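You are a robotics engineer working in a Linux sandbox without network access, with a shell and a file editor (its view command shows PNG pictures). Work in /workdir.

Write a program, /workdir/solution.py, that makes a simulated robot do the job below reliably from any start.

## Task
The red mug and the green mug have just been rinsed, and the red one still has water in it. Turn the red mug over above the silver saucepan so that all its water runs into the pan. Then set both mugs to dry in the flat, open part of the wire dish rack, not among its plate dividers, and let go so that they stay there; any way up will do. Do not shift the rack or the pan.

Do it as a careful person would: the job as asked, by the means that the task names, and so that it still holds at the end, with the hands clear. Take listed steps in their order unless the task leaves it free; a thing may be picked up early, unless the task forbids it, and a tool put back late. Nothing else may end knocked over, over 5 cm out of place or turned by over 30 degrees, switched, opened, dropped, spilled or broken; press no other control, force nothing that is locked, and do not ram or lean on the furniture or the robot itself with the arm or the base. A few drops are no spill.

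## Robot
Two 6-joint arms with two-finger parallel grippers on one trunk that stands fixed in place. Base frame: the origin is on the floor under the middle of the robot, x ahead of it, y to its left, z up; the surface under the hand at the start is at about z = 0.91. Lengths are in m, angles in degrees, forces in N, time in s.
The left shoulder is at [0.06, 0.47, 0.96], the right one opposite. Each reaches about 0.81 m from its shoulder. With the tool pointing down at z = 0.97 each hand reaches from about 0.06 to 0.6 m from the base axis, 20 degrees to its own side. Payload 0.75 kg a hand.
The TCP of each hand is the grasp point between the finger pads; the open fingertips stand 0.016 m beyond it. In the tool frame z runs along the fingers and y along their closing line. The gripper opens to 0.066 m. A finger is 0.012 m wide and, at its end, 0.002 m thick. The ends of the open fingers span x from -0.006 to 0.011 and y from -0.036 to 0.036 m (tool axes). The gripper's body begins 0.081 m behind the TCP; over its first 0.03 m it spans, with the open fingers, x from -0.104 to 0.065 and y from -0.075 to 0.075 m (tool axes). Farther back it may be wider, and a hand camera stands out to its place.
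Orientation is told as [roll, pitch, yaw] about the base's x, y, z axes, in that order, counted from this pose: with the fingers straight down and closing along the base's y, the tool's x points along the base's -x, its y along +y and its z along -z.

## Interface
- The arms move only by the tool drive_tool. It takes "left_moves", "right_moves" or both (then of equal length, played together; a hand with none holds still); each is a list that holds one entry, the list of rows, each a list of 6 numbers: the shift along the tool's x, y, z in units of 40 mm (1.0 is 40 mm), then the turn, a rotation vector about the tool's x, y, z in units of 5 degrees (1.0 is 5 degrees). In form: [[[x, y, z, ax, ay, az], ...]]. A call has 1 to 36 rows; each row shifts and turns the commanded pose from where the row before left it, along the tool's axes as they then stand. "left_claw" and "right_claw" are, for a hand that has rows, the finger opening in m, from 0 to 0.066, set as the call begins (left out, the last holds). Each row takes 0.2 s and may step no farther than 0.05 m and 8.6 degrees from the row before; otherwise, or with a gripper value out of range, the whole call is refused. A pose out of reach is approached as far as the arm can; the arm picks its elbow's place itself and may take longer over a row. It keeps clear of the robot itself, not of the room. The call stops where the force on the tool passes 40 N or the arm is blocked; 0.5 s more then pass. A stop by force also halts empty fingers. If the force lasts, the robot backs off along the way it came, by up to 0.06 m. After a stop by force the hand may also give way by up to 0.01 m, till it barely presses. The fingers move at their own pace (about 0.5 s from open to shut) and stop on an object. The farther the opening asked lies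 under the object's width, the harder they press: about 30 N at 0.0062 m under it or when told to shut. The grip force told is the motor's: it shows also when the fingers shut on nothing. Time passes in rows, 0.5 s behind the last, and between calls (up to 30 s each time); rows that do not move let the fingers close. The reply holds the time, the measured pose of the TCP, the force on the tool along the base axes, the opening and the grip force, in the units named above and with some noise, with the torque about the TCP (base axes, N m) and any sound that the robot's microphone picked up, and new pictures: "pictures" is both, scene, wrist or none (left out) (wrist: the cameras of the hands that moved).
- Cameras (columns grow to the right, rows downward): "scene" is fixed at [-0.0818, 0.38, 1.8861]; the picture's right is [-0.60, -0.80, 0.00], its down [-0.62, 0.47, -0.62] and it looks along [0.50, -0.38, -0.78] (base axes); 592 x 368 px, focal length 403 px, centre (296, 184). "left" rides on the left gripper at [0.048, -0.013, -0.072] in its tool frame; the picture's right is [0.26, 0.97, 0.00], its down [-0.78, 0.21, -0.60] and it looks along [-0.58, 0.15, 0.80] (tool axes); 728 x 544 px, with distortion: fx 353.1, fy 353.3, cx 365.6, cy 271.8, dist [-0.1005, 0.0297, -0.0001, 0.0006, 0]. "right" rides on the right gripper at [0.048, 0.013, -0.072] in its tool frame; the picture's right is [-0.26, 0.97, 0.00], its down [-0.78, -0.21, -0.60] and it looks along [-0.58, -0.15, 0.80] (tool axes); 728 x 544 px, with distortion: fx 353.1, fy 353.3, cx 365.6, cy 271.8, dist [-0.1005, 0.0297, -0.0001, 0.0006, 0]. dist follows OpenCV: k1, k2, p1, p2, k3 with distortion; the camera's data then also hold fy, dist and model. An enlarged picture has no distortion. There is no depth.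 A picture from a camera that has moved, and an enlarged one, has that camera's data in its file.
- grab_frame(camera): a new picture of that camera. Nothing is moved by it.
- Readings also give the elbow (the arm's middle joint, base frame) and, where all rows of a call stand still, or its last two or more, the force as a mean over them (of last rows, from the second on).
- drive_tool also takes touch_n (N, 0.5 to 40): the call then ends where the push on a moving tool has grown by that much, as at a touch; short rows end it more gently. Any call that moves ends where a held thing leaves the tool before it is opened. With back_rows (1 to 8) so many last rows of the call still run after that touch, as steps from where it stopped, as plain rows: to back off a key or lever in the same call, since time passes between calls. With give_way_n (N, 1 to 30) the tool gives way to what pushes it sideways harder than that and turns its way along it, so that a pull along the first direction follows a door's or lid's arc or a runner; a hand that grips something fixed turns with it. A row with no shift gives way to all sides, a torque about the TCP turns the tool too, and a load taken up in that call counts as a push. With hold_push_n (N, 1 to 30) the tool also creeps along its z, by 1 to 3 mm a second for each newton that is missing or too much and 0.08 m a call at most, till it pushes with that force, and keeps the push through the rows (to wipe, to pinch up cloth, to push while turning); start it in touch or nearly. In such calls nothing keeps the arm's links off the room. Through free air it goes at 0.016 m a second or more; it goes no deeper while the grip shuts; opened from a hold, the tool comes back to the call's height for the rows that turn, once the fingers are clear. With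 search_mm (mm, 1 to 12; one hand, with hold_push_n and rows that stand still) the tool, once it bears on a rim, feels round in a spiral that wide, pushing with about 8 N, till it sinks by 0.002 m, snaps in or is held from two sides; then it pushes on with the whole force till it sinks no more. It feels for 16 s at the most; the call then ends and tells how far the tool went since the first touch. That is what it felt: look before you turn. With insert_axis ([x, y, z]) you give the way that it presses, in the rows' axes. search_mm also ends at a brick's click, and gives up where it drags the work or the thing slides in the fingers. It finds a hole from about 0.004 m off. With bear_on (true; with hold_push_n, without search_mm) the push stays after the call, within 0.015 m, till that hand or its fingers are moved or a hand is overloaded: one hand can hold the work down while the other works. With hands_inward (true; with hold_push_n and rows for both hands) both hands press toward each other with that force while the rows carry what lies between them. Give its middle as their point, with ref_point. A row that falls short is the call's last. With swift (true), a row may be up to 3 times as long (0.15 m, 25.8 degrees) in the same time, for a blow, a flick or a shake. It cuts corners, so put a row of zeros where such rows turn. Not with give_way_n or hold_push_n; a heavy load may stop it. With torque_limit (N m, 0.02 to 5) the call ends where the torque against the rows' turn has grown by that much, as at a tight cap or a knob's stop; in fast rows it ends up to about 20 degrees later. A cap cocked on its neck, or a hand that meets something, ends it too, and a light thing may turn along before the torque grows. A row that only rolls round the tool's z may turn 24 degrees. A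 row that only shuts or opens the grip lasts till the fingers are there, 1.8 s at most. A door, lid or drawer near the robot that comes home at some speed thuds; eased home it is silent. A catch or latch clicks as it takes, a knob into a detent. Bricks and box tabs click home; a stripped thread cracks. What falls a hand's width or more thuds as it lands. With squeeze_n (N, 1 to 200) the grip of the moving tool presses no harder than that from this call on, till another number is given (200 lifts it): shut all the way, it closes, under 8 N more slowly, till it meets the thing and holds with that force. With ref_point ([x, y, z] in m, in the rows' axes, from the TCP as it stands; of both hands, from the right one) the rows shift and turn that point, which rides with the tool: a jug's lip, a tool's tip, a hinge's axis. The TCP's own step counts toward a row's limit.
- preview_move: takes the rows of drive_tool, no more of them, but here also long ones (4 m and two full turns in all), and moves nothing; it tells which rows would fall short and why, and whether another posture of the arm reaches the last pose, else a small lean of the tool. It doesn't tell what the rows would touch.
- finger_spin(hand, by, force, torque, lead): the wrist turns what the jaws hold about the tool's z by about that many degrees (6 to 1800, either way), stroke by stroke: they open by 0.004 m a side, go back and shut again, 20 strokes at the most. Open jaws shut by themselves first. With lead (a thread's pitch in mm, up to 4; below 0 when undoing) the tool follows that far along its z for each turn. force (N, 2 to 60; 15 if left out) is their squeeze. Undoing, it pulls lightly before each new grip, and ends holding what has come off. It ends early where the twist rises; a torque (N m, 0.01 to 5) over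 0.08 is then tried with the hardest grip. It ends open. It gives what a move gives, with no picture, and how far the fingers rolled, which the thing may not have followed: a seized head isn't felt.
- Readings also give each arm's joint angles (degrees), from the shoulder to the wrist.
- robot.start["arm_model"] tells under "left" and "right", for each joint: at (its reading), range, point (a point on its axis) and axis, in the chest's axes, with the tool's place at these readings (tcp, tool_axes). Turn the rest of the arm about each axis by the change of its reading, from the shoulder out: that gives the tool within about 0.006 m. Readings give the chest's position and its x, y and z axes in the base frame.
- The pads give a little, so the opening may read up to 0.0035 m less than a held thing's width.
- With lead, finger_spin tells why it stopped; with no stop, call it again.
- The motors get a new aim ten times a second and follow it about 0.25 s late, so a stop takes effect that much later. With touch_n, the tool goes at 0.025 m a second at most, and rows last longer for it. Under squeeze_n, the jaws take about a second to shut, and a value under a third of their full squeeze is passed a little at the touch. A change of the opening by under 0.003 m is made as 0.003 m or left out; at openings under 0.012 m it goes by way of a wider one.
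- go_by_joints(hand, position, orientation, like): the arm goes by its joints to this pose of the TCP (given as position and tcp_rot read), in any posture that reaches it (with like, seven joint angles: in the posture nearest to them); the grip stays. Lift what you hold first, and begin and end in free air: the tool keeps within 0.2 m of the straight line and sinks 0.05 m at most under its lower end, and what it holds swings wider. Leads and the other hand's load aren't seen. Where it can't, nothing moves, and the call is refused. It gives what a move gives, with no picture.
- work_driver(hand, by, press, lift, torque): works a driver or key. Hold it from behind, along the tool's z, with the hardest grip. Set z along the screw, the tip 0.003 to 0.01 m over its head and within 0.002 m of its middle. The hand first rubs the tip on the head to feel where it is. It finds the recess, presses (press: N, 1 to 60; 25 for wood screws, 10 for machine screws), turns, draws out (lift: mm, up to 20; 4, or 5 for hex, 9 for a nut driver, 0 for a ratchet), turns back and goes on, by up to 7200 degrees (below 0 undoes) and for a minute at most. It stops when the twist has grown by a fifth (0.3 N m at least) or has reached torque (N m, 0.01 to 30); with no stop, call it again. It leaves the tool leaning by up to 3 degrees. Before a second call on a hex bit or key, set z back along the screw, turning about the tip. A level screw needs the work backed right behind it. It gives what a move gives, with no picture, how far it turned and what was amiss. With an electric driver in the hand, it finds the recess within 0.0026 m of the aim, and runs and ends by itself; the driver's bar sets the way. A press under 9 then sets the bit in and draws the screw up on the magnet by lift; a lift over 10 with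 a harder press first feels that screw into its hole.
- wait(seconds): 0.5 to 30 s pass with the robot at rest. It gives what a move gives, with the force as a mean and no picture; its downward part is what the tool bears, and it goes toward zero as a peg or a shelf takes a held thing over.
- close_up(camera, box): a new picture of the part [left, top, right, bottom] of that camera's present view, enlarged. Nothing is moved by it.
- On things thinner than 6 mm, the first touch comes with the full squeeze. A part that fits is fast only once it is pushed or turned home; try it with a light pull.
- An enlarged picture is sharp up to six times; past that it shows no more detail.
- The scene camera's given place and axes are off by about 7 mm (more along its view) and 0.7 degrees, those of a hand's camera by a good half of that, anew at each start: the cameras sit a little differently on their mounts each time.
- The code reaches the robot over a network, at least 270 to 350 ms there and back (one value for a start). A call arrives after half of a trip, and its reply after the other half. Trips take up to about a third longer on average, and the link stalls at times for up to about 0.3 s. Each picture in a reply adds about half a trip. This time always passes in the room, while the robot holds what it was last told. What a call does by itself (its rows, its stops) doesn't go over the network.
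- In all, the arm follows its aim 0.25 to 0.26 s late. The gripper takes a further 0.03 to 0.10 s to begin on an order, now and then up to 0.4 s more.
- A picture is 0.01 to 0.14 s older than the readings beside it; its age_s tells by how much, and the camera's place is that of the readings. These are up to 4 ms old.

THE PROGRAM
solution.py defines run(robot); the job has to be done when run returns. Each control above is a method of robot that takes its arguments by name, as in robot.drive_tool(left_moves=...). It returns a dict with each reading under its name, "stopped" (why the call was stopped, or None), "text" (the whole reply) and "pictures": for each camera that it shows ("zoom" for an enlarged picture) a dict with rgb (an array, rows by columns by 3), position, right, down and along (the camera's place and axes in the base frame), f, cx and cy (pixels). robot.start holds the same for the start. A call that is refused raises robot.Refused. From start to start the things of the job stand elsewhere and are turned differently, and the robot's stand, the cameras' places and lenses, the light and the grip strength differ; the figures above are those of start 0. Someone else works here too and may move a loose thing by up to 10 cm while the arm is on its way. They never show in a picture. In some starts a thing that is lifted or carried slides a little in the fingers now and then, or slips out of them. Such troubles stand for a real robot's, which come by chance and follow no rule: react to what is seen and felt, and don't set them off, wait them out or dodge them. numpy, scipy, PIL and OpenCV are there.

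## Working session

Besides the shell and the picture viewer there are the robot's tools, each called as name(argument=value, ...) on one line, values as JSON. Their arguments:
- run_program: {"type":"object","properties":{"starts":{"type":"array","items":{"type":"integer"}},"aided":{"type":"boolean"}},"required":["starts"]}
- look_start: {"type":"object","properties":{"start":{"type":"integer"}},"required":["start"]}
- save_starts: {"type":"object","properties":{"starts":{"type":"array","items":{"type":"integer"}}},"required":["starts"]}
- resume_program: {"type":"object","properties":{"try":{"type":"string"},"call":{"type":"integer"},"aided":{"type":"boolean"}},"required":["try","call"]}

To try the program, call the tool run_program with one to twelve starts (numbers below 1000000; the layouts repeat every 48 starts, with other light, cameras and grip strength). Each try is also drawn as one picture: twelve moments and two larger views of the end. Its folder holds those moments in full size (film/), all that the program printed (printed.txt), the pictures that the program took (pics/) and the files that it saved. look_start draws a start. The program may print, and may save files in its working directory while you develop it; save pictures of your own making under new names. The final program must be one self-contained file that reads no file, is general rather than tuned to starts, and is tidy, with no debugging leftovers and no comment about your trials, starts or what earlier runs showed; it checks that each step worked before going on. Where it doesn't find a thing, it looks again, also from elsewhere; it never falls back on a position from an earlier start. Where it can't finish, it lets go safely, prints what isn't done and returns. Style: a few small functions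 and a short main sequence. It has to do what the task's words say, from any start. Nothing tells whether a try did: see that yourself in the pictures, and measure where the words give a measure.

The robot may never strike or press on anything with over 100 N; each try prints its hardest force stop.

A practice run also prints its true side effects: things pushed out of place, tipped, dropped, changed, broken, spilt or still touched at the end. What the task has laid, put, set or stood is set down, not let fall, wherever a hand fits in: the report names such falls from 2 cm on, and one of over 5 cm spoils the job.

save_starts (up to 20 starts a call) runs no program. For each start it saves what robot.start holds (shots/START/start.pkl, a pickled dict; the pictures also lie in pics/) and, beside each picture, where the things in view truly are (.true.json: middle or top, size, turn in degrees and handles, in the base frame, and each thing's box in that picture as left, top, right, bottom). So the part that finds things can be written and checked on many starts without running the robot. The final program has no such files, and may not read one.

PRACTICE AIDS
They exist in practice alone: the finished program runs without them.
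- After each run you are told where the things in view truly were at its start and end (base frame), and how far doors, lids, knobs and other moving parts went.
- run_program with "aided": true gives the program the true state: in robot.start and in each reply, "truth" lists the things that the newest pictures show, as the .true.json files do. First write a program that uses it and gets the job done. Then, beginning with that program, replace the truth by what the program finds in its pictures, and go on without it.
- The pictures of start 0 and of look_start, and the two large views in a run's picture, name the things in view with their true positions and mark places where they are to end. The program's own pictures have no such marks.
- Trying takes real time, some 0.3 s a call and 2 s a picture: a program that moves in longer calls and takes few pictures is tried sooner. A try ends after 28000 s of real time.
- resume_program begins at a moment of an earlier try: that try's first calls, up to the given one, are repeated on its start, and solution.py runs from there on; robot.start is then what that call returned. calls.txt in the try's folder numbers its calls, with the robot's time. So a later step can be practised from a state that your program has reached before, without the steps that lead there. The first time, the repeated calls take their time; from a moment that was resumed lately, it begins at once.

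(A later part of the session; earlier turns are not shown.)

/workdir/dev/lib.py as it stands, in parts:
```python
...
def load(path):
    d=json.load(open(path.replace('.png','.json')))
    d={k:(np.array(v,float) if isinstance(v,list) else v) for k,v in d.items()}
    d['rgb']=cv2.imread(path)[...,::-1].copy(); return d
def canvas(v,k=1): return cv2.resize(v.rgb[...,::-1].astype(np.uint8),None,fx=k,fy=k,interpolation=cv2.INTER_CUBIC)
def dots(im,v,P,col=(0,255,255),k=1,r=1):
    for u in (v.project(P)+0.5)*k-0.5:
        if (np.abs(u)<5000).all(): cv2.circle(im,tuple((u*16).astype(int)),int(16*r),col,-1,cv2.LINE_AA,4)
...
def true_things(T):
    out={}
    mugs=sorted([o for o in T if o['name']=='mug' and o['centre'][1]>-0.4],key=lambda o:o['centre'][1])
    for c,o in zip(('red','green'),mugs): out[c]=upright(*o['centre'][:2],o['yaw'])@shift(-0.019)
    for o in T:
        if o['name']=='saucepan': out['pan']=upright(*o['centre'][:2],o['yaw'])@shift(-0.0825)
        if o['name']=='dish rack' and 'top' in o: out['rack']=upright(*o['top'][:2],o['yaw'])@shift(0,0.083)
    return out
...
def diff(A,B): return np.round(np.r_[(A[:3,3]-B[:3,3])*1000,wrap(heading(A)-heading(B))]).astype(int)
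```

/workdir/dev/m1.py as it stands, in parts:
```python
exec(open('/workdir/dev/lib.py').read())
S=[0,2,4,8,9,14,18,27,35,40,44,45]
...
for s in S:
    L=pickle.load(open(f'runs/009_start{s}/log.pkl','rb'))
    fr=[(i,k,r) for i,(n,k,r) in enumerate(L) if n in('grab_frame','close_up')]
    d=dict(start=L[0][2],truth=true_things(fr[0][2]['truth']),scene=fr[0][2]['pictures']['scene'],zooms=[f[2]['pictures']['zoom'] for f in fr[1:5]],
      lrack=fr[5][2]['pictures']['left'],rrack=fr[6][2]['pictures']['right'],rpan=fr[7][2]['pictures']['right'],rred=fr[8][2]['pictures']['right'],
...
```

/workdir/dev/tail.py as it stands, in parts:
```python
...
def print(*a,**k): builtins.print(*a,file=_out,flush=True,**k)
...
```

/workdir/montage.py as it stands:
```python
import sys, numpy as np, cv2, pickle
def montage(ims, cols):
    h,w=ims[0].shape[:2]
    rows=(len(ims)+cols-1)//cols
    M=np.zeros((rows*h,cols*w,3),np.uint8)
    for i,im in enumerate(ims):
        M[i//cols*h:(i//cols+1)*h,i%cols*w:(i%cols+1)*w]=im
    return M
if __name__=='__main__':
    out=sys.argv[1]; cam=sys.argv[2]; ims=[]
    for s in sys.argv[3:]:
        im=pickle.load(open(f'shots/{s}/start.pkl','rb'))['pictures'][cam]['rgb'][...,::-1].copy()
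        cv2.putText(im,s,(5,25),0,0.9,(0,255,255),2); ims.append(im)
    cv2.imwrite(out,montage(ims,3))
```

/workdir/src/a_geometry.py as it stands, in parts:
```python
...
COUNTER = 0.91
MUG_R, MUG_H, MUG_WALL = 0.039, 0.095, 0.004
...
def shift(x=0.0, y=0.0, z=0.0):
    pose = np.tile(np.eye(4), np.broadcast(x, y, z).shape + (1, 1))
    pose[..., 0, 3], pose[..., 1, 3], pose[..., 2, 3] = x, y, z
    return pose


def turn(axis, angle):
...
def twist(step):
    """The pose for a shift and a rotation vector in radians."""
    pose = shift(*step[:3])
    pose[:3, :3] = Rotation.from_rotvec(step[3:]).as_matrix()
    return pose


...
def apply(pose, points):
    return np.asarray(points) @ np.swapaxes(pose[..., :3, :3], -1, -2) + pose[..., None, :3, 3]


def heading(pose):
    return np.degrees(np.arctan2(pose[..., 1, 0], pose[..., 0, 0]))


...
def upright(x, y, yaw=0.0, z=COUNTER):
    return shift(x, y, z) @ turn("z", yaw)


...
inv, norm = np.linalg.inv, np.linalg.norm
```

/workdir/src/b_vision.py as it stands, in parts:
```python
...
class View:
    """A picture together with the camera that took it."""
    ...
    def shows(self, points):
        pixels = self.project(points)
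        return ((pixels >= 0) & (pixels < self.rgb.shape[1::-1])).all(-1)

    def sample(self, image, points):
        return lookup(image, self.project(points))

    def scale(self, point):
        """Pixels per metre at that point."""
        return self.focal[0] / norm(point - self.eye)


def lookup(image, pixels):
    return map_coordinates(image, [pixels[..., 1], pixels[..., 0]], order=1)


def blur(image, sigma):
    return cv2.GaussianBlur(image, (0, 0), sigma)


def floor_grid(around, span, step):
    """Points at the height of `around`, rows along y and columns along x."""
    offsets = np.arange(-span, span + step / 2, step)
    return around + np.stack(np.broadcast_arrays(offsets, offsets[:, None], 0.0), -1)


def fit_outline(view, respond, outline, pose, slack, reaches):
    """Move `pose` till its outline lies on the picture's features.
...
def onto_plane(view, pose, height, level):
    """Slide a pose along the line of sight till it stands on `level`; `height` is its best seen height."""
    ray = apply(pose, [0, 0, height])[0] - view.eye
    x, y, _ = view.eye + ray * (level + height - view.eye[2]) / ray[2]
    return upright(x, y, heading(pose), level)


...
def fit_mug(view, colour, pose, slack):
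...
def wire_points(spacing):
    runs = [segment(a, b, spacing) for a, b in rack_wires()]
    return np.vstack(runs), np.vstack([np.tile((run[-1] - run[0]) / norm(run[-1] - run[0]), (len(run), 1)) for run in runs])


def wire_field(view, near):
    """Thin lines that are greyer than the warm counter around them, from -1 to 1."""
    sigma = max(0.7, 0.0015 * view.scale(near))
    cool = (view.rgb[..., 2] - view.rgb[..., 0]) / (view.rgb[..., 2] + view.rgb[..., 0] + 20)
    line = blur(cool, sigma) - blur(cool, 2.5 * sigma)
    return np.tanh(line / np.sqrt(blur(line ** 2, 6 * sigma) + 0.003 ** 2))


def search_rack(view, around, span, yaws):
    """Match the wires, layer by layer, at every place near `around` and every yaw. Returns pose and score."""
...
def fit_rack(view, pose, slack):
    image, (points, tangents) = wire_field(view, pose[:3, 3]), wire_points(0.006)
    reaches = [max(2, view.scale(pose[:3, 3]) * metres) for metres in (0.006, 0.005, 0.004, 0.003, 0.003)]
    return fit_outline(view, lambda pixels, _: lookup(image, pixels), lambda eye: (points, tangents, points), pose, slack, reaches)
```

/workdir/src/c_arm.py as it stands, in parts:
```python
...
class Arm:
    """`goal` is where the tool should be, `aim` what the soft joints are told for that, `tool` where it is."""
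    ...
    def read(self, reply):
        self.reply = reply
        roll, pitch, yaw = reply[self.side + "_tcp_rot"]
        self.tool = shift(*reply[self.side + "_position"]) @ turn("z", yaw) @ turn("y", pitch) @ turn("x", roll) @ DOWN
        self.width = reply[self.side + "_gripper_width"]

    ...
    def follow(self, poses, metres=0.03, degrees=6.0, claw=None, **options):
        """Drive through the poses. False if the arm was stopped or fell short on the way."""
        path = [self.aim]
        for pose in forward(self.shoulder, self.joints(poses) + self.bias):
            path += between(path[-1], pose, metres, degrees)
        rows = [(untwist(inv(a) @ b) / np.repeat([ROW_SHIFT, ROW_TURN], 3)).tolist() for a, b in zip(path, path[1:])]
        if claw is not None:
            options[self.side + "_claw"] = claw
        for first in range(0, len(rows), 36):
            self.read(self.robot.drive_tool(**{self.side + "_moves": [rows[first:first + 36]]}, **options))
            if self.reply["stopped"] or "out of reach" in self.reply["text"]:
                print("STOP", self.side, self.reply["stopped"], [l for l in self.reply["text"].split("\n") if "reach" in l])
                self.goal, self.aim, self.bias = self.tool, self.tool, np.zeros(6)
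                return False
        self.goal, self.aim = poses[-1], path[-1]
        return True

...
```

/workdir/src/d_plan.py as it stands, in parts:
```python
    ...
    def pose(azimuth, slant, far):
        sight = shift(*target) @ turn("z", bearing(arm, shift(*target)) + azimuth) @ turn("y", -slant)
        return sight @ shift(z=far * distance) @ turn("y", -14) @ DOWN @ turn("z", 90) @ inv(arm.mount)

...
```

```bash
cd /workdir && cat > dev/m2.py <<'EOF'
exec(open('/workdir/dev/lib.py').read())
S=[0,2,4,8,9,14,18,27,35,40,44,45]
H={}
ims=[]
for s in S:
    L=pickle.load(open(f'runs/009_start{s}/log.pkl','rb'))
    fr=[(i,k,r) for i,(n,k,r) in enumerate(L) if n in('grab_frame','close_up')][8:]
    tags=[l.split()[:2] for l in open(f'runs/009_start{s}/printed.txt') if l.startswith(('inspect','  stage','  hand'))]
    out=[];col=None
    for t,(i,k,r) in zip(tags,fr):
        if t[0]=='inspect': col=t[1]
        j=max(x for x in range(i) if L[x][0] in('drive_tool','wait'))
        out.append(dict(tag=t[0] if t[0]=='inspect' else t[0]+t[1],colour=col,call=i,side=k['camera'],pic=r['pictures'][k['camera']],truth=r.get('truth'),reply={a:b for a,b in L[j][2].items() if a not in('pictures','truth')}))
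    H[s]=out
    for o in out:
        if o['tag']=='handhover' and (o['side']=='left' or any(t['name']=='dish rack' for t in o['truth']) and False):
            im=cv2.resize(o['pic']['rgb'][...,::-1],(388,290),interpolation=cv2.INTER_AREA).copy(); cv2.putText(im,f"{s} {o['side'][0]}",(5,25),0,0.9,(0,255,255),2); ims.append(im)
pickle.dump(H,open('dev/hand.pkl','wb'))
print(len(ims))
cv2.imwrite('v/a.png',montage(ims[:20],5))
EOF
python dev/m2.py
```

```text
21
```

View /workdir/v/a.png

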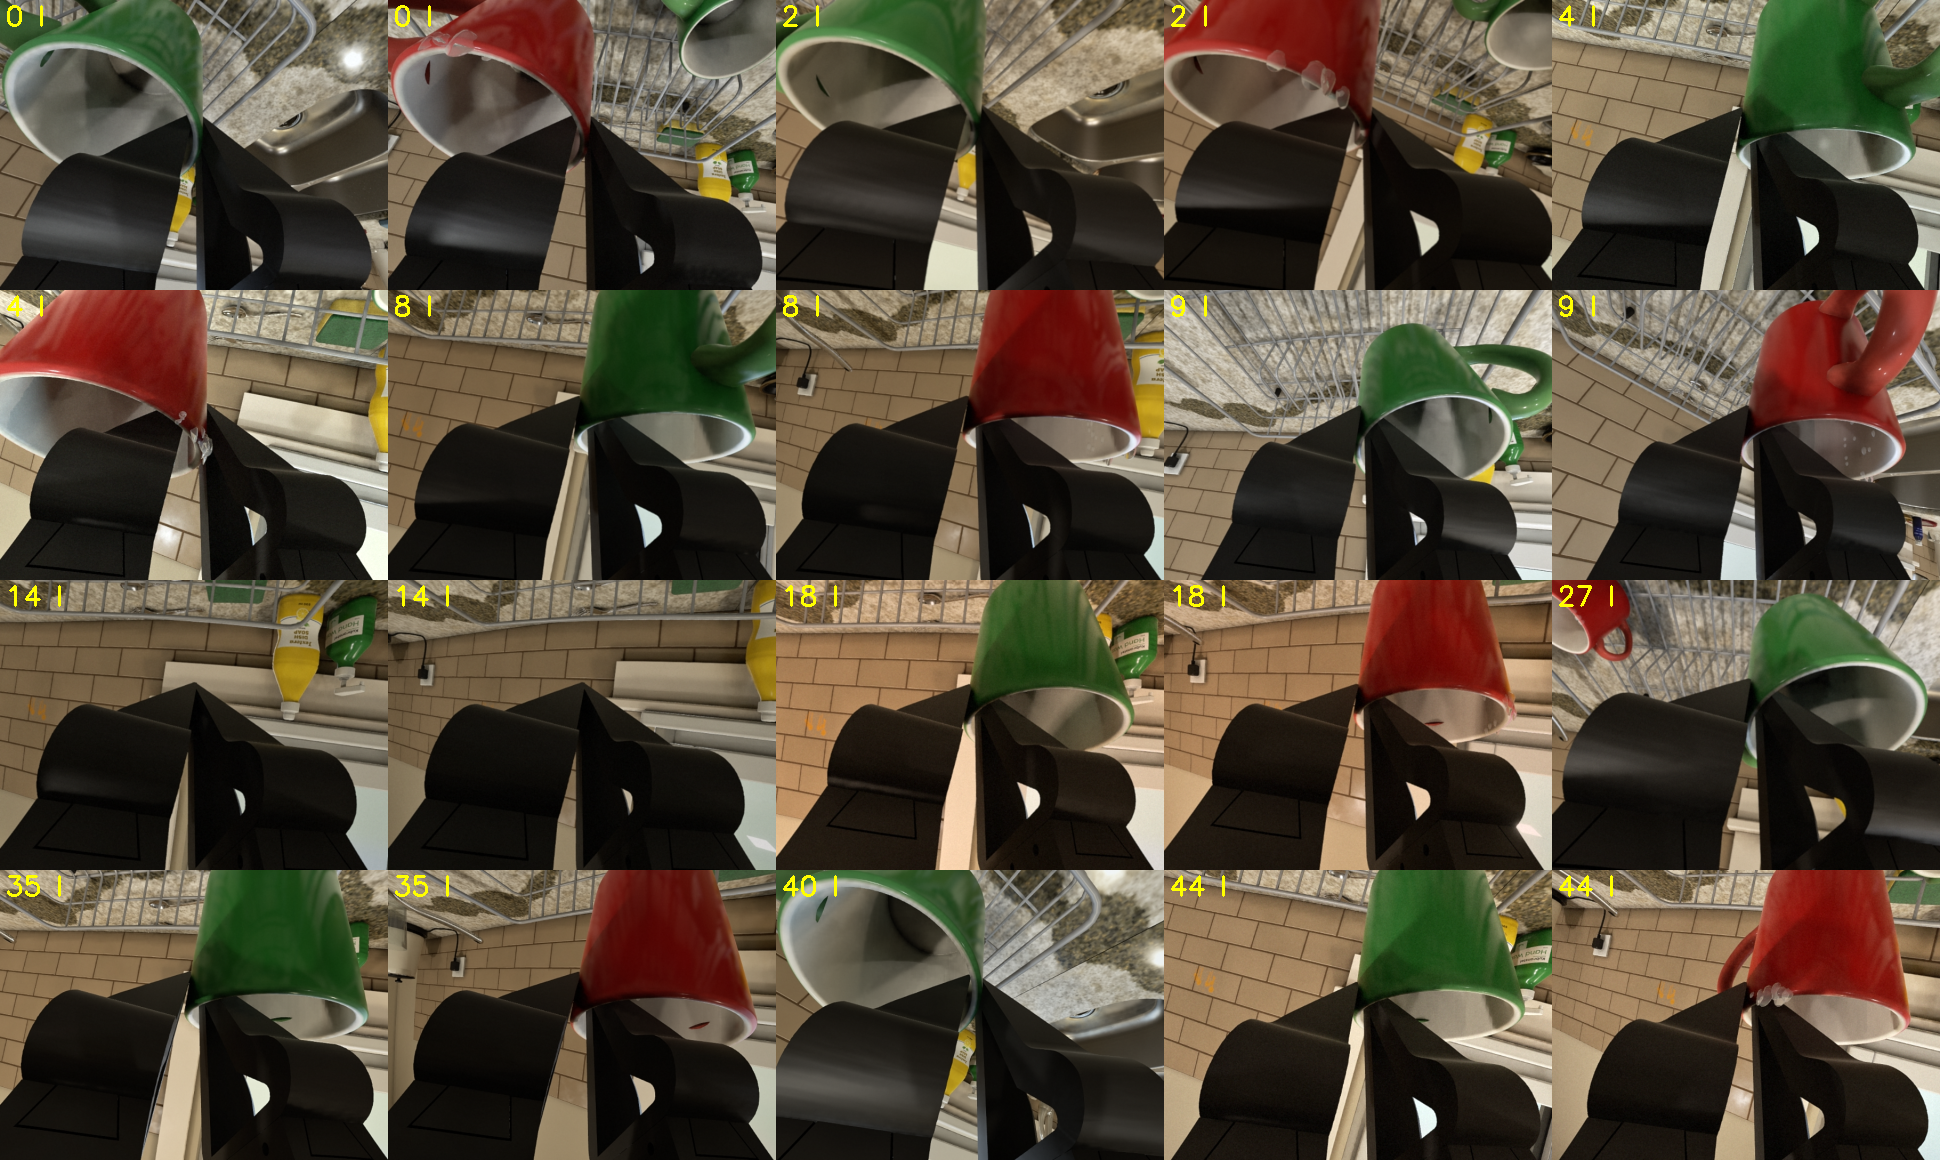

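```bash
cd /workdir && cat > dev/t_err.py <<'EOF'
exec(open('/workdir/dev/lib.py').read())
H=pickle.load(open('dev/hand.pkl','rb'))
E={}
for s,out in H.items():
    E[s]=[]
    for o in out:
        if o['tag'] not in('handshut','handdown','stage1','inspect'): continue
        v=View(o['pic']); T=[t for t in o['truth'] if t['name']=='mug']
        if not T: continue
        rep=o['reply']; tcp=np.array(rep[o['side']+'_position'])
        t=min(T,key=lambda t:norm(np.array(t['centre'])[:2]-tcp[:2]))
        if t['tilt']>3: print(s,o['tag'],'tilted',t['tilt']); continue
        P=upright(*t['centre'][:2],t['yaw'],t['centre'][2]-0.0475)@shift(-0.019)
        best=None
        rng=np.random.default_rng(0)
        for k in range(12):
            P0=P@twist(np.r_[rng.normal(size=3)*0.008,0,0,0])
            M,m,n=fit_mug(v,o['colour'],P0,[0.02,0.02,0.02,5,5,0.01])
            if best is None or m>best[1]: best=M,m,n
        M,m,n=best
        e=(apply(M,[0,0,MUG_H])-apply(P,[0,0,MUG_H]))[0]*1000; b=(M[:3,3]-P[:3,3])*1000
        print(s,o['side'][0],o['colour'][0],o['tag'],m,n,'at',P[:3,3],'rim',e.round(0),'foot',b.round(0),'tilt',np.degrees(M[:2,2]).round(1))
        E[s].append(dict(side=o['side'],colour=o['colour'],tag=o['tag'],P=P,M=M,m=m))
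pickle.dump(E,open('dev/err.pkl','wb'))
EOF
python dev/t_err.py | grep -v "stage1\|inspect"
```

```text
0 r r handshut 44 157 at [0.379 0.113 0.91 ] rim [-3.  0.  6.] foot [-0.  3.  6.] tilt [-1.9 -1.9]
0 r r handdown 45 167 at [0.338 0.136 0.91 ] rim [-2.  1.  5.] foot [3. 6. 6.] tilt [-3.3 -3.4]
0 l g handshut 97 202 at [0.34  0.292 0.91 ] rim [ 1. -1.  8.] foot [-1. -6.  8.] tilt [1.2 3.1]
0 l g handdown 80 196 at [0.548 0.304 0.934] rim [1. 2. 5.] foot [ 2. -1.  5.] tilt [-0.5  2.2]
0 l r handshut 63 192 at [0.335 0.134 0.91 ] rim [-0.  1. 10.] foot [-3. -1. 10.] tilt [1.5 1.3]
0 l r handdown 57 192 at [0.551 0.149 0.934] rim [3. 3. 6.] foot [ 2. -1.  6.] tilt [0.5 2.6]
2 r r handshut 70 178 at [0.44  0.003 0.911] rim [-4. -9.  1.] foot [-0. -0.  1.] tilt [-2.1 -5.2]
2 handdown tilted 4
2 l g handshut 51 173 at [0.423 0.184 0.91 ] rim [-5.  0.  7.] foot [ 4. -8.  8.] tilt [-5.3  4.9]
2 l g handdown 63 172 at [0.64  0.256 0.934] rim [-4. -5.  4.] foot [-1. -8.  5.] tilt [-1.4  1.7]
2 l r handshut 49 163 at [0.434 0.082 0.911] rim [-5. -1.  3.] foot [-2. -6.  4.] tilt [-2.   2.9]
2 handdown tilted 8
4 r r handshut 55 170 at [0.357 0.012 0.91 ] rim [-6.  6. 10.] foot [-3. 12. 10.] tilt [-2.1 -3.5]
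4 r r handdown 56 177 at [0.366 0.12  0.911] rim [-6.  5. 11.] foot [-0. 16. 11.] tilt [-3.7 -6.8]
4 l g handshut 85 195 at [0.407 0.295 0.91 ] rim [-3. -3.  2.] foot [ 5. -1.  2.] tilt [-4.5 -1. ]
4 l g handdown 85 199 at [0.717 0.415 0.934] rim [ 0. -6.  6.] foot [8. 2. 7.] tilt [-4.5 -4.9]
4 handshut tilted 10
4 handdown tilted 20
8 r r handshut 58 190 at [0.371 0.07  0.91 ] rim [-0. -3.  3.] foot [-3. -2.  3.] tilt [ 1.5 -0.6]
8 r r handdown 56 193 at [0.361 0.126 0.91 ] rim [-0. -2.  4.] foot [-1.  1.  5.] tilt [ 0.4 -2.1]
8 l g handshut 68 194 at [0.402 0.254 0.91 ] rim [-2.  2.  1.] foot [1. 1. 1.] tilt [-1.7  0.6]
8 l g handdown 64 194 at [0.701 0.339 0.933] rim [-2. -1.  3.] foot [ 1. -0.  3.] tilt [-2.1 -0.8]
8 l r handshut 71 192 at [0.362 0.127 0.909] rim [-0. -1.  1.] foot [ 1. -2.  1.] tilt [-0.8  0.8]
8 handdown tilted 8
9 r r handshut 60 182 at [0.398 0.007 0.91 ] rim [-3. -8.  5.] foot [-5. -3.  6.] tilt [ 1.1 -2.8]
9 handdown tilted 6
9 l g handshut 93 213 at [0.411 0.291 0.911] rim [ 1. -2.  4.] foot [ 7. -6.  4.] tilt [-3.5  2.3]
9 handdown tilted 4
9 l r handshut 63 213 at [0.422 0.138 0.912] rim [ 4. -3.  4.] foot [4. 1. 4.] tilt [-0.3 -2.4]
9 handdown tilted 10
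14 r r handshut 66 202 at [ 0.363 -0.029  0.91 ] rim [ 1. -6.  3.] foot [ 2. -2.  4.] tilt [-0.6 -2.5]
14 r r handdown 0 213 at [0.328 0.204 0.909] rim [ 1. -1.  5.] foot [ 1. -1.  5.] tilt [0. 0.]
14 l g handshut 79 192 at [0.325 0.204 0.912] rim [-4.  1. -0.] foot [ 1. -1.  0.] tilt [-3.   1.2]
14 l g handdown 0 0 at [0.31  0.193 0.909] rim [ 1. -1.  5.] foot [ 1. -1.  5.] tilt [0. 0.]
14 l r handshut 0 0 at [0.31  0.193 0.909] rim [ 1. -1.  5.] foot [ 1. -1.  5.] tilt [0. 0.]
14 l r handdown 0 0 at [0.31  0.193 0.909] rim [ 1. -1.  5.] foot [ 1. -1.  5.] tilt [0. 0.]
18 handshut tilted 4
18 handdown tilted 20
18 handshut tilted 4
18 handdown tilted 11
18 l r handshut 96 192 at [0.317 0.171 0.911] rim [ 1. -0.  5.] foot [-2. -7.  5.] tilt [1.8 4.2]
18 handdown tilted 10
27 r r handshut 53 133 at [0.302 0.024 0.911] rim [-10.   2.   5.] foot [-5.  3.  5.] tilt [-3.1 -0.8]
27 handdown tilted 16
27 l g handshut 97 214 at [0.371 0.201 0.911] rim [-2.  2.  6.] foot [8. 7. 7.] tilt [-5.7 -2.5]
27 l g handdown 93 214 at [0.546 0.316 0.933] rim [-5. -0.  6.] foot [-2.  7.  6.] tilt [-2.1 -4.3]
35 r r handshut 62 199 at [ 0.424 -0.072  0.91 ] rim [ 0. -3.  2.] foot [2. 1. 2.] tilt [-1.4 -2.4]
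35 r r handdown 60 202 at [0.371 0.092 0.911] rim [-1. -4.  0.] foot [ 2. -1.  0.] tilt [-1.8 -2.3]
35 l g handshut 68 191 at [0.378 0.244 0.91 ] rim [-1.  1. -1.] foot [-2. -2. -1.] tilt [0.4 1.8]
35 l g handdown 72 190 at [0.701 0.287 0.934] rim [-1.  1. -3.] foot [ 2.  2. -2.] tilt [-1.9 -0.5]
35 l r handshut 57 195 at [0.372 0.091 0.911] rim [1. 2. 2.] foot [2. 8. 2.] tilt [-0.6 -3.5]
35 handdown tilted 18
40 r r handshut 82 214 at [ 0.319 -0.067  0.91 ] rim [ 3. -8.  7.] foot [ 0. -5.  7.] tilt [ 1.4 -1.9]
40 handdown tilted 9
40 l g handshut 77 175 at [0.323 0.145 0.91 ] rim [-6.  4.  4.] foot [-5.  3.  4.] tilt [-0.8  0.6]
40 l g handdown 76 171 at [0.556 0.167 0.933] rim [-4. -1.  5.] foot [-4. -1.  5.] tilt [ 0.  -0.1]
44 r r handshut 60 178 at [ 0.366 -0.117  0.91 ] rim [ -3. -14.   1.] foot [-2. -9.  1.] tilt [-0.1 -2.9]
44 r r handdown 51 181 at [0.345 0.092 0.91 ] rim [  2. -11.   3.] foot [ 2. -8.  3.] tilt [ 0.3 -1.8]
44 l g handshut 67 195 at [0.374 0.199 0.91 ] rim [ 0. -3.  3.] foot [ 2. -4.  3.] tilt [-0.8  0.9]
44 handdown tilted 8
44 l r handshut 55 194 at [0.345 0.089 0.91 ] rim [-3.  4.  5.] foot [-3. -1.  5.] tilt [0.  2.8]
44 handdown tilted 12
45 r r handshut 61 169 at [0.402 0.034 0.91 ] rim [-11.   8.   8.] foot [-5. 13.  8.] tilt [-3.3 -3.1]
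45 handdown tilted 9
45 handshut tilted 4
45 handdown tilted 6
```

```bash
cd /workdir && cat > dev/t_rk.py <<'EOF'
exec(open('/workdir/dev/lib.py').read())
D=pickle.load(open('dev/survey.pkl','rb'))
def level(pose,pivot):
    R=np.eye(4); R[:3,:3]=Rotation.align_vectors([[0,0,1]],[pose[:3,2]])[0].as_matrix()
    return shift(*pivot)@R@shift(*-pivot)@pose
ims=[]
for s,d in D.items():
    tr=d['truth']['rack']; v=View(d['zooms'][3]); t=time.time()
    T,sc=search_rack(v,tr[:3,3],0.05,heading(tr)+np.arange(-4,4.1,1))
    F,m,n=fit_rack(v,T,[0.02,0.02,0.02,1,1,2])
    F,m,n=fit_rack(v,F,[0.02,0.02,0.02,1,1,2])
    L=level(F,v.eye)
    print(s,'search %.2f'%sc,diff(T,tr),'fit',m,n,diff(F,tr),np.degrees(F[:2,2]).round(1),'plane',diff(onto_plane(v,F,0.05,COUNTER),tr),'lev',diff(L,tr),diff(onto_plane(v,L,0.05,COUNTER),tr),'%.1f'%(time.time()-t))
    im=canvas(v); dots(im,v,apply(F,wire_points(0.01)[0]),r=0.6); ims.append(im)
cv2.imwrite('v/a.png',montage(ims,3))
EOF
python dev/t_rk.py
```

```text
0 search 0.37 [ 25 -26   0   0] fit 1370 1533 [ 18 -22  15   0] [-0.7 -0.4] plane [ 30 -26   0   0] lev [  6 -28   7   0] [ 12 -30   0   0] 0.2
2 search 0.68 [7 4 0 0] fit 1518 1533 [ 8  4 -2  0] [-0.4 -0.7] plane [7 2 0 0] lev [  1  -8 -13   0] [ -2 -19   0   0] 0.2
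4 search 0.42 [ 19 -14   0   0] fit 1471 1533 [ 12 -14  11   0] [-0.2  0.4] plane [ 19 -15   0   0] lev [ 8 -6  7  0] [13 -8  0  0] 0.1
8 search 0.53 [4 1 0 1] fit 1400 1505 [ 2  0 -5  1] [-0.1  0. ] plane [3 2 0 1] lev [ 1  0 -5  1] [2 2 0 1] 0.1
9 search 0.47 [ -8 -11   0  -1] fit 1474 1520 [ -6 -15 -12   0] [-0.1  0.5] plane [ -7 -10   0   0] lev [ -7  -6 -15   0] [-9 -1  0  0] 0.2
14 search 0.17 [10 13  0 -1] fit 1452 1533 [16  3 13 -1] [-0.3 -1.1] plane [12 20  0 -1] lev [ 11 -11  -3  -1] [ 12 -14   0  -1] 0.2
18 search 0.27 [25 28  0  0] fit 1217 1533 [ 6 37 21  0] [-0.5  0. ] plane [27 27  0  0] lev [-4 37 12  0] [ 9 32  0  0] 0.2
27 search 0.51 [  1 -11   0   0] fit 1509 1533 [ 0 -8  6  0] [0.5 0.8] plane [  2 -10   0   0] lev [11 11  0  0] [11 11  0  0] 0.1
35 search 0.29 [-5 22  0  0] fit 1265 1505 [-1 32 14  0] [0.1 0.7] plane [-5 22  0  0] lev [ 1 42  6  0] [-1 37  0  0] 0.1
40 search 0.20 [ 19 -17   0   0] fit 1237 1533 [ 14 -29  12   0] [-0.6 -0.5] plane [ 20 -19   0   0] lev [  5 -36   1   0] [  5 -35   0   0] 0.2
44 search 0.28 [-14 -26   0   2] fit 1097 1533 [-12 -27   1   0] [-0.9 -0.8] plane [-13 -27   0   0] lev [-24 -38  -7   0] [-22 -45   0   0] 0.1
45 search 0.43 [1 4 0 0] fit 934 997 [ 1  1 -4  1] [0.1 0.4] plane [2 3 0 1] lev [ 2  7 -8  1] [ 4 11  0  1] 0.2
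```

View /workdir/v/a.png

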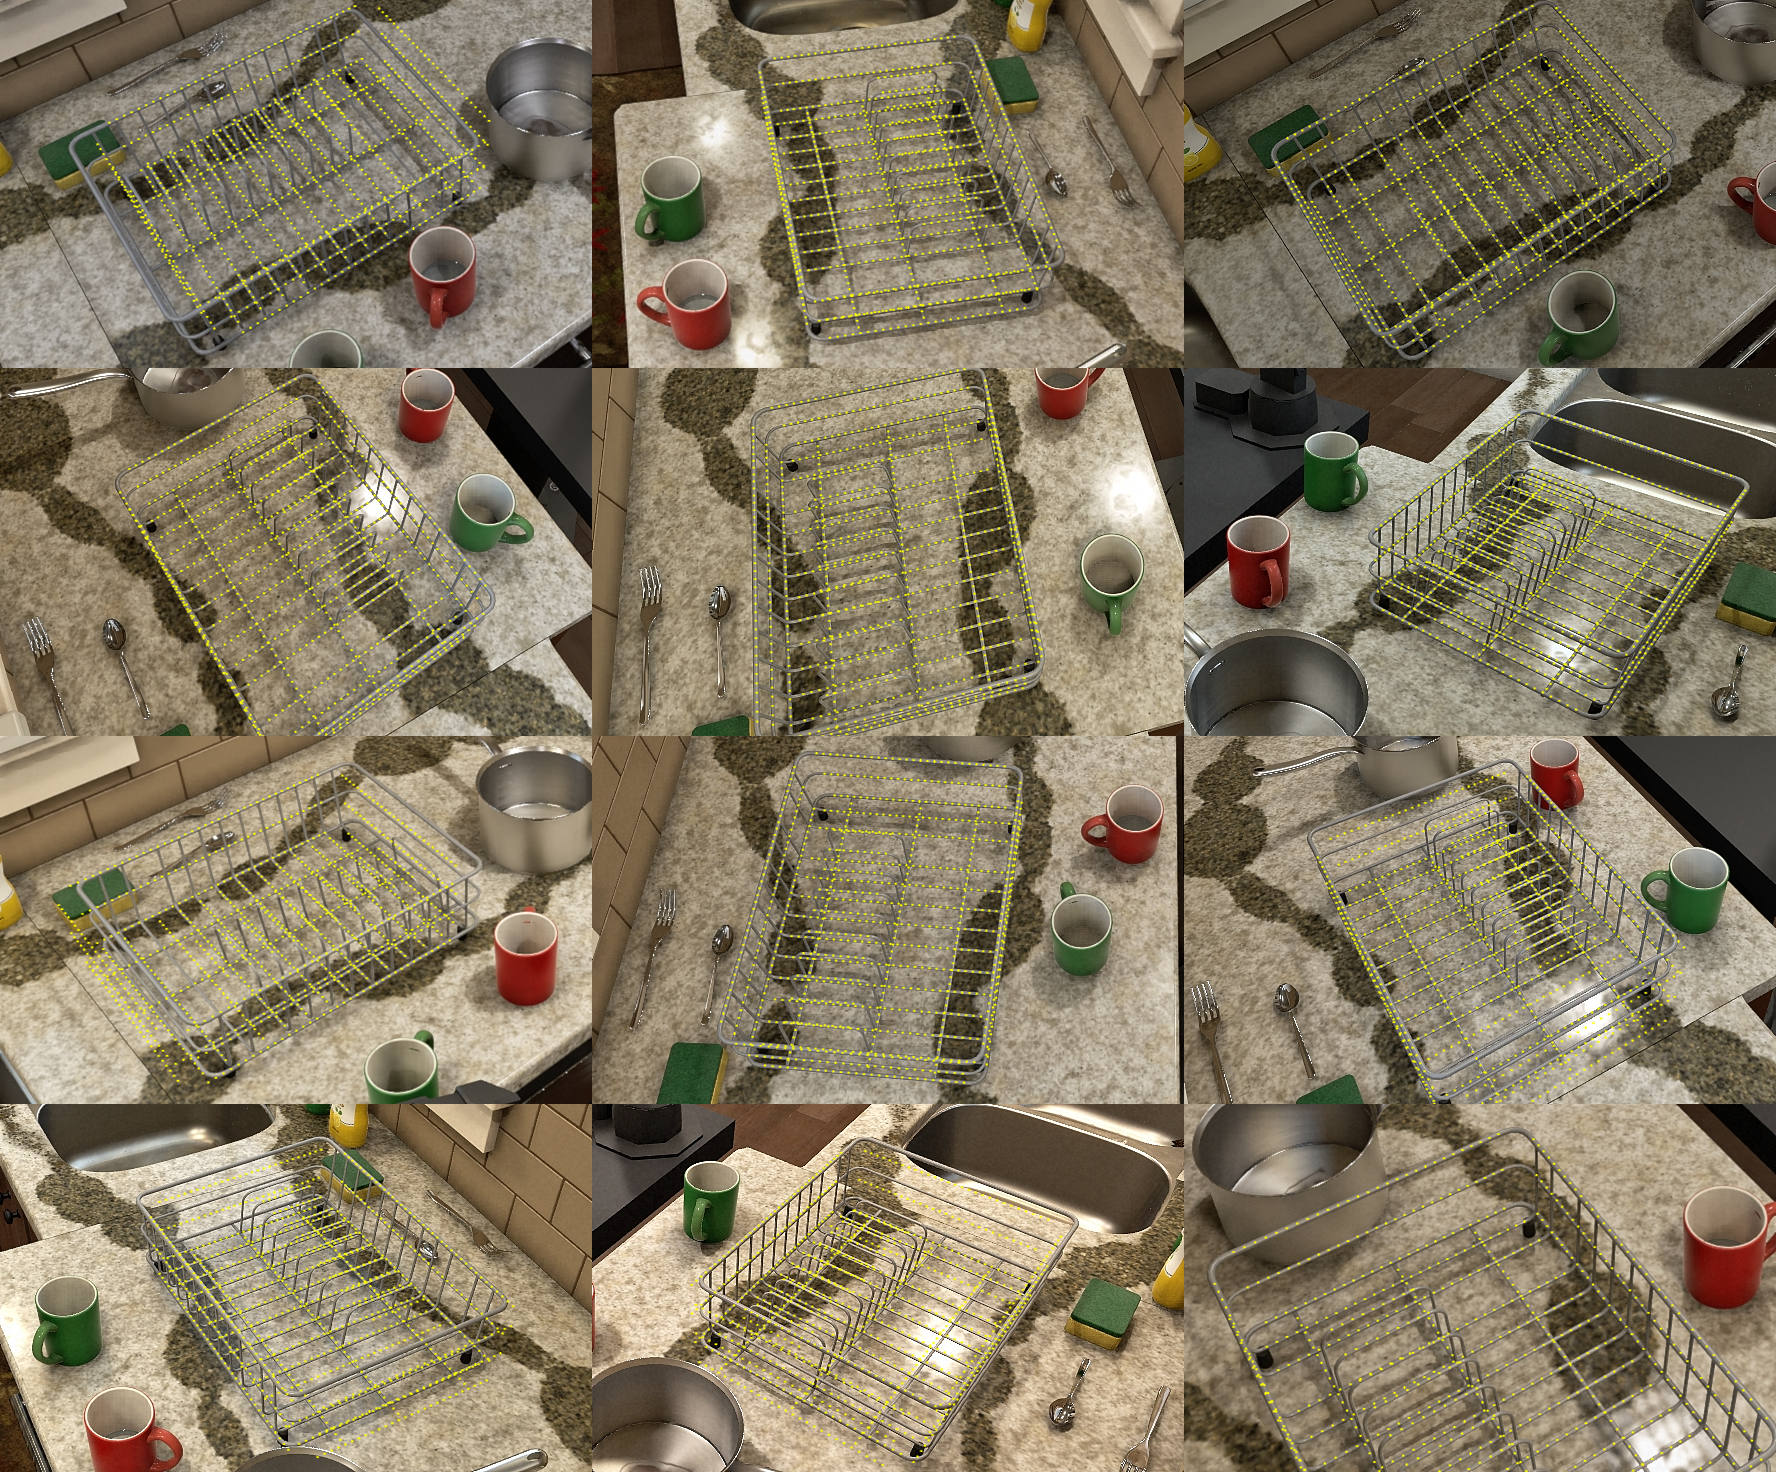

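```bash
cd /workdir && cat > dev/rk.py <<'EOF'
def level(pose,pivot):
    R=np.eye(4); R[:3,:3]=Rotation.align_vectors([[0,0,1]],[pose[:3,2]])[0].as_matrix()
    return shift(*pivot)@R@shift(*-pivot)@pose
def search_racks(view, around, span, yaws, count):
    step, margin = 0.003, 88
    image, points = wire_field(view, around), wire_points(step)[0]
    grid = floor_grid(around, span + margin * step, step)
    layers = np.round(points[:, 2] / 0.01)
    plans = {layer: view.sample(image, grid + [0, 0, points[layers == layer, 2].mean()]) for layer in set(layers)}
    found=[]
    for yaw in yaws:
        cells = np.round(apply(turn("z", yaw), points) / step).astype(int) + margin
        score = 0
        for layer, plan in plans.items():
            stencil = np.zeros((2 * margin + 1,) * 2, np.float32)
            stencil[cells[layers == layer, 1], cells[layers == layer, 0]] = 1 / len(points)
            score = score + cv2.matchTemplate(plan, stencil, cv2.TM_CCORR)
        x, y, z = grid[margin:, margin:][np.unravel_index(score.argmax(), score.shape)]
        found.append((score.max(), upright(x, y, yaw, z)))
    return [p for s,p in sorted(found,key=lambda f:-f[0])[:count]]
def fit_rack2(view,image,pose,slack,reaches=(0.008,0.006, 0.005, 0.004, 0.003, 0.003)):
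    points, tangents = wire_points(0.008)
    reaches = [max(2, view.scale(pose[:3, 3]) * metres) for metres in reaches]
    pose=fit_outline(view, lambda pixels, _: lookup(image, pixels), lambda eye: (points, tangents, points), pose, slack, reaches)[0]
    P=apply(pose,points)
    return view.sample(image,P).sum()/max(view.shows(P).sum(),0.6*len(P)),pose
def best_rack(view,cands,slack):
    image=wire_field(view,cands[0][:3,3])
    fits=sorted((fit_rack2(view,image,c,slack) for c in cands),key=lambda f:-f[0])
    for _ in range(3):
        b=fits[0]; P=onto_plane(view,b[1],0.05,b[1][2,3])
        fits=sorted([b]+[fit_rack2(view,image,b[1]@T,slack) for T in (shift(0.03),shift(-0.03),shift(0.06),shift(-0.06),turn('z',180),turn('z',180)@shift(0.005),turn('z',180)@shift(-0.02))],key=lambda f:-f[0])
        if fits[0] is b: break
    return fits
EOF
cat > dev/t_rk.py <<'EOF'
exec(open('/workdir/dev/lib.py').read()); exec(open('dev/rk.py').read())
D=pickle.load(open('dev/survey.pkl','rb'))
ims=[]
for s,d in D.items():
    tr=d['truth']['rack']; v=View(d['zooms'][3]); t=time.time()
    C=search_racks(v,tr[:3,3],0.05,heading(tr)+np.arange(-4,4.1,1),3)
    fits=best_rack(v,C,[0.03,0.03,0.03,1,1,2]); F=fits[0][1]
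    L=level(F,v.eye)
    print(s,'scores',np.round([f[0] for f in fits],2),diff(F,tr),np.degrees(F[:2,2]).round(1),'plane',diff(onto_plane(v,F,0.05,COUNTER),tr),'lev',diff(L,tr),diff(onto_plane(v,L,0.05,COUNTER),tr),'%.1f'%(time.time()-t))
    im=canvas(v); dots(im,v,apply(F,wire_points(0.01)[0]),r=0.6); ims.append(im)
cv2.imwrite('v/a.png',montage(ims,3))
EOF
python dev/t_rk.py
```

```text
0 scores [0.81 0.65 0.58 0.57 0.48 0.35 0.35 0.2 ] [17  8 17  0] [-0.6 -0.1] plane [30  5  0  0] lev [ 7  7 10  0] [14  5  0  0] 0.6
2 scores [0.82 0.66 0.64 0.56 0.5  0.38 0.38 0.32] [ 8  3 -1  0] [-0.3 -0.6] plane [7 2 0 0] lev [  1  -8 -11   0] [ -1 -17   0   0] 0.5
4 scores [0.77 0.58 0.55 0.53 0.51 0.38 0.38 0.17] [ 12 -14  11   0] [-0.2  0.4] plane [ 19 -16   0   0] lev [ 8 -7  7  0] [13 -8  0  0] 0.4
8 scores [0.74 0.62 0.56 0.53 0.48 0.31 0.25 0.12] [ 2  0 -5  1] [-0.  0.] plane [3 2 0 1] lev [ 1  0 -5  1] [2 2 0 1] 0.4
9 scores [0.78 0.65 0.62 0.59 0.52 0.4  0.39 0.18] [ -6 -15 -11   0] [-0.1  0.4] plane [ -7 -10   0   0] lev [ -7  -7 -14   0] [-9 -2  0  0] 0.4
14 scores [0.72 0.55 0.53 0.49 0.48 0.43 0.43 0.23] [16  3 13 -1] [-0.3 -1. ] plane [12 20  0 -1] lev [ 12 -10  -3  -1] [ 13 -14   0  -1] 0.3
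18 scores [0.76 0.54 0.53 0.49 0.46 0.36 0.36 0.21] [ 4  8 23  0] [-0.5  0.1] plane [27 -3  0  0] lev [-4  9 14  0] [10  2  0  0] 0.5
27 scores [0.83 0.62 0.61 0.56 0.54 0.38 0.38 0.11] [ 0 -8  6  0] [0.3 0.8] plane [  2 -10   0   0] lev [ 8 10  0  0] [ 8 10  0  0] 0.3
35 scores [0.77 0.6  0.59 0.57 0.54 0.32 0.32 0.19] [ 0  2 14  0] [0.1 0.7] plane [-4 -8  0  0] lev [ 2 11  7  0] [0 6 0 0] 0.4
40 scores [0.67 0.51 0.5  0.45 0.39 0.36 0.35 0.23] [10 -2 15  0] [-0.4 -0.5] plane [19 11  0  0] lev [ 4 -9  6  0] [ 8 -4  0  0] 0.6
44 scores [0.55 0.39 0.37 0.36 0.32 0.32 0.32 0.16] [-8 -1  5  0] [-1.2 -0.8] plane [-11   4   0   0] lev [-25 -12  -1   0] [-24 -14   0   0] 0.8
45 scores [0.81 0.62 0.61 0.49 0.45 0.39 0.39 0.27] [ 1  1 -4  0] [0.1 0.3] plane [2 3 0 0] lev [ 3  6 -8  0] [ 4 11  0  0] 0.6
```

```bash
cd /workdir && cat > dev/t_rk2.py <<'EOF'
exec(open('/workdir/dev/lib.py').read()); exec(open('dev/rk.py').read())
D=pickle.load(open('dev/survey.pkl','rb'))
def rots(V):
    T=np.tile(np.eye(4),V.shape[:-1]+(1,1)); T[...,:3,:3]=Rotation.from_rotvec(V.reshape(-1,3),degrees=True).as_matrix().reshape(V.shape[:-1]+(3,3)); return T
def breed(rate,low,high,count,rounds=10):
    random=np.random.default_rng(0); low,high=np.array(low,float),np.array(high,float)
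    trials=random.uniform(low,high,(4*count,len(low)))
    for spread in np.geomspace(0.15,0.01,rounds):
        sc=rate(trials); order=np.argsort(-sc); best=trials[order[:60]]
        trials=np.tile(best,(count//60,1)); trials[60:]=np.clip(trials[60:]+spread*(high-low)*random.normal(size=trials[60:].shape),low,high)
    return best[0],sc.max()
ims=[]
for s,d in D.items():
    tr=d['truth']['rack']; v=View(d['zooms'][3])
    C=search_racks(v,tr[:3,3],0.05,heading(tr)+np.arange(-4,4.1,1),3)
    F=best_rack(v,C,[0.03,0.03,0.03,1,1,2])[0][1]; F=upright(*F[:2,3],heading(F))
    for key,side in(('lrack','left'),('rrack','right')):
        t=time.time()
        h=View(d[key]); mount=Arm(type('R',(),dict(start=d['start'])),side).mount; tcp=(h.pose@inv(mount))[:3,3]
        image=wire_field(h,F[:3,3])*(blur(h.rgb.max(2),3)>50); pts=wire_points(0.02)[0]
        def pose(X): return shift(*(tcp+X[...,:3]).T)@rots(X[...,3:])@shift(*-tcp)@F
        soft=blur(image,1.5)
        def rate(X): return h.sample(soft,apply(pose(X),pts)).mean(-1)
        b,sc=breed(rate,[-.025]*3+[-6]*3,[.025]*3+[6]*3,1500)
        fits=best_rack(h,[pose(b[None])[0]],[0.02,0.02,0.02,3,3,3]); G=fits[0][1]
        loc=apply(inv(G),tcp)[0]; R=turn('z',heading(F)); Hy=shift(*tcp)@R@shift(*-loc)
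        print(s,side[0],'%.2f'%sc,np.round([f[0] for f in fits[:3]],2),'scene',diff(F,tr),'raw',diff(G,tr),np.degrees(G[:2,2]).round(1),'lev',diff(level(G,tcp),tr),'hyb',diff(Hy,tr),'%.1f'%(time.time()-t))
        im=canvas(h); dots(im,h,apply(G,wire_points(0.006)[0]),r=0.9); ims.append(cv2.resize(im,(485,362),interpolation=cv2.INTER_AREA))
cv2.imwrite('v/a.png',montage(ims[:16],4))
EOF
python dev/t_rk2.py
```

```text
0 l 0.52 [0.74 0.61 0.57] scene [17  8  0  0] raw [-9 -3  2  1] [2.7 1.9] lev [4 6 8 1] hyb [2 3 8 0] 2.8
0 r 0.47 [0.7  0.5  0.49] scene [17  8  0  0] raw [ 7 -5  4  0] [-1.2  1.1] lev [3 0 4 0] hyb [2 1 4 0] 2.7
2 l 0.45 [0.62 0.48 0.46] scene [8 3 0 0] raw [ 5  1 15  0] [-1.9  0.2] lev [-3  2  7  0] hyb [-3  1  7  0] 2.3
2 r 0.41 [0.62 0.45 0.43] scene [8 3 0 0] raw [ 3  4 12  0] [ 0.  -2.2] lev [ 3 -4  5  0] hyb [ 3 -4  5  0] 2.0
4 l 0.47 [0.73 0.59 0.58] scene [ 12 -14   0   0] raw [ 7  6  4 -3] [-1.4 -3.5] lev [  0 -10   4  -3] hyb [ 3 -5  4  0] 1.7
4 r 0.35 [0.49 0.38 0.36] scene [ 12 -14   0   0] raw [ 1  9 23  0] [-0.6 -2.9] lev [-1  0  8  0] hyb [-1  0  8  0] 1.7
8 l 0.46 [0.7  0.56 0.55] scene [2 0 0 1] raw [1 5 2 1] [ 0.5 -0.7] lev [4 1 4 1] hyb [3 1 4 1] 1.9
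8 r 0.37 [0.58 0.41 0.41] scene [2 0 0 1] raw [ 3  4 14 -1] [ 1.2 -3.2] lev [ 8 -7  5 -1] hyb [ 1 -2  5  1] 2.0
9 l 0.54 [0.72 0.59 0.56] scene [ -6 -15   0   0] raw [ 5 -6  5 -1] [0.1 0.5] lev [ 6 -3  5 -1] hyb [ 6 -1  5  0] 1.7
9 r 0.44 [0.65 0.46 0.45] scene [ -6 -15   0   0] raw [-12   1   2   1] [ 2.5 -1.5] lev [-3 -4  6  1] hyb [ 1 -9  6  0] 1.6
14 l 0.47 [0.73 0.56 0.54] scene [16  3  0 -1] raw [-11  -7   0  -1] [1.9 1.3] lev [-3 -1  2 -1] hyb [-2  0  2 -1] 1.7
14 r 0.40 [0.6  0.44 0.44] scene [16  3  0 -1] raw [-2  4 -1  0] [ 1.1 -0.9] lev [ 2  0 -1  0] hyb [ 5 -3 -1 -1] 1.6
18 l 0.44 [0.68 0.56 0.56] scene [4 8 0 0] raw [-11  -2  -5   2] [2.9 1.7] lev [3 5 0 2] hyb [1 3 0 0] 1.7
18 r 0.38 [0.54 0.39 0.39] scene [4 8 0 0] raw [-9 -7 -8  0] [ 3.3 -1.6] lev [  4 -13  -4   0] hyb [  4 -13  -4   0] 1.7
27 l 0.49 [0.7  0.57 0.52] scene [ 0 -8  0  0] raw [ 5 31  1  2] [-0.5 -4. ] lev [ 3 12  3  2] hyb [1 6 3 0] 1.7
27 r 0.41 [0.65 0.47 0.44] scene [ 0 -8  0  0] raw [-7  1  5  2] [-1.4  1.3] lev [-12   7   5   2] hyb [-5  0  5  0] 1.7
35 l 0.47 [0.74 0.61 0.6 ] scene [0 2 0 0] raw [-7  8 -5  2] [2.8 0.2] lev [6 9 1 2] hyb [2 4 1 0] 1.7
35 r 0.41 [0.56 0.43 0.41] scene [0 2 0 0] raw [-8 -1 -5  1] [ 2.  -0.4] lev [ 0 -3 -1  1] hyb [ 4 -6 -1  0] 1.7
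40 l 0.50 [0.73 0.55 0.53] scene [10 -2  0  0] raw [-8  5  2  0] [1.5 0.5] lev [-1  7  6  0] hyb [-2  6  6  0] 1.8
40 r 0.39 [0.64 0.49 0.48] scene [10 -2  0  0] raw [-11  -1   5   0] [ 1.8 -1.3] lev [-3 -6  7  0] hyb [-3 -7  7  0] 2.0
44 l 0.46 [0.7  0.59 0.54] scene [-8 -1  0  0] raw [-7  7 -2 -3] [ 1.1 -3.3] lev [-2 -7  5 -3] hyb [3 1 5 0] 1.9
44 r 0.42 [0.61 0.47 0.45] scene [-8 -1  0  0] raw [-7 -2  2  0] [ 3.6 -2.9] lev [  6 -12   3   0] hyb [  6 -12   3   0] 1.7
45 l 0.48 [0.68 0.52 0.5 ] scene [1 1 0 0] raw [17  8  3 -1] [-2.1 -3.6] lev [ 8 -8  3 -1] hyb [11 -1  3  0] 1.5
45 r 0.43 [0.63 0.47 0.45] scene [1 1 0 0] raw [ 3 -1 14 -2] [-0.4 -1.8] lev [ 2 -9  8 -2] hyb [-5  0  8  0] 1.7
```

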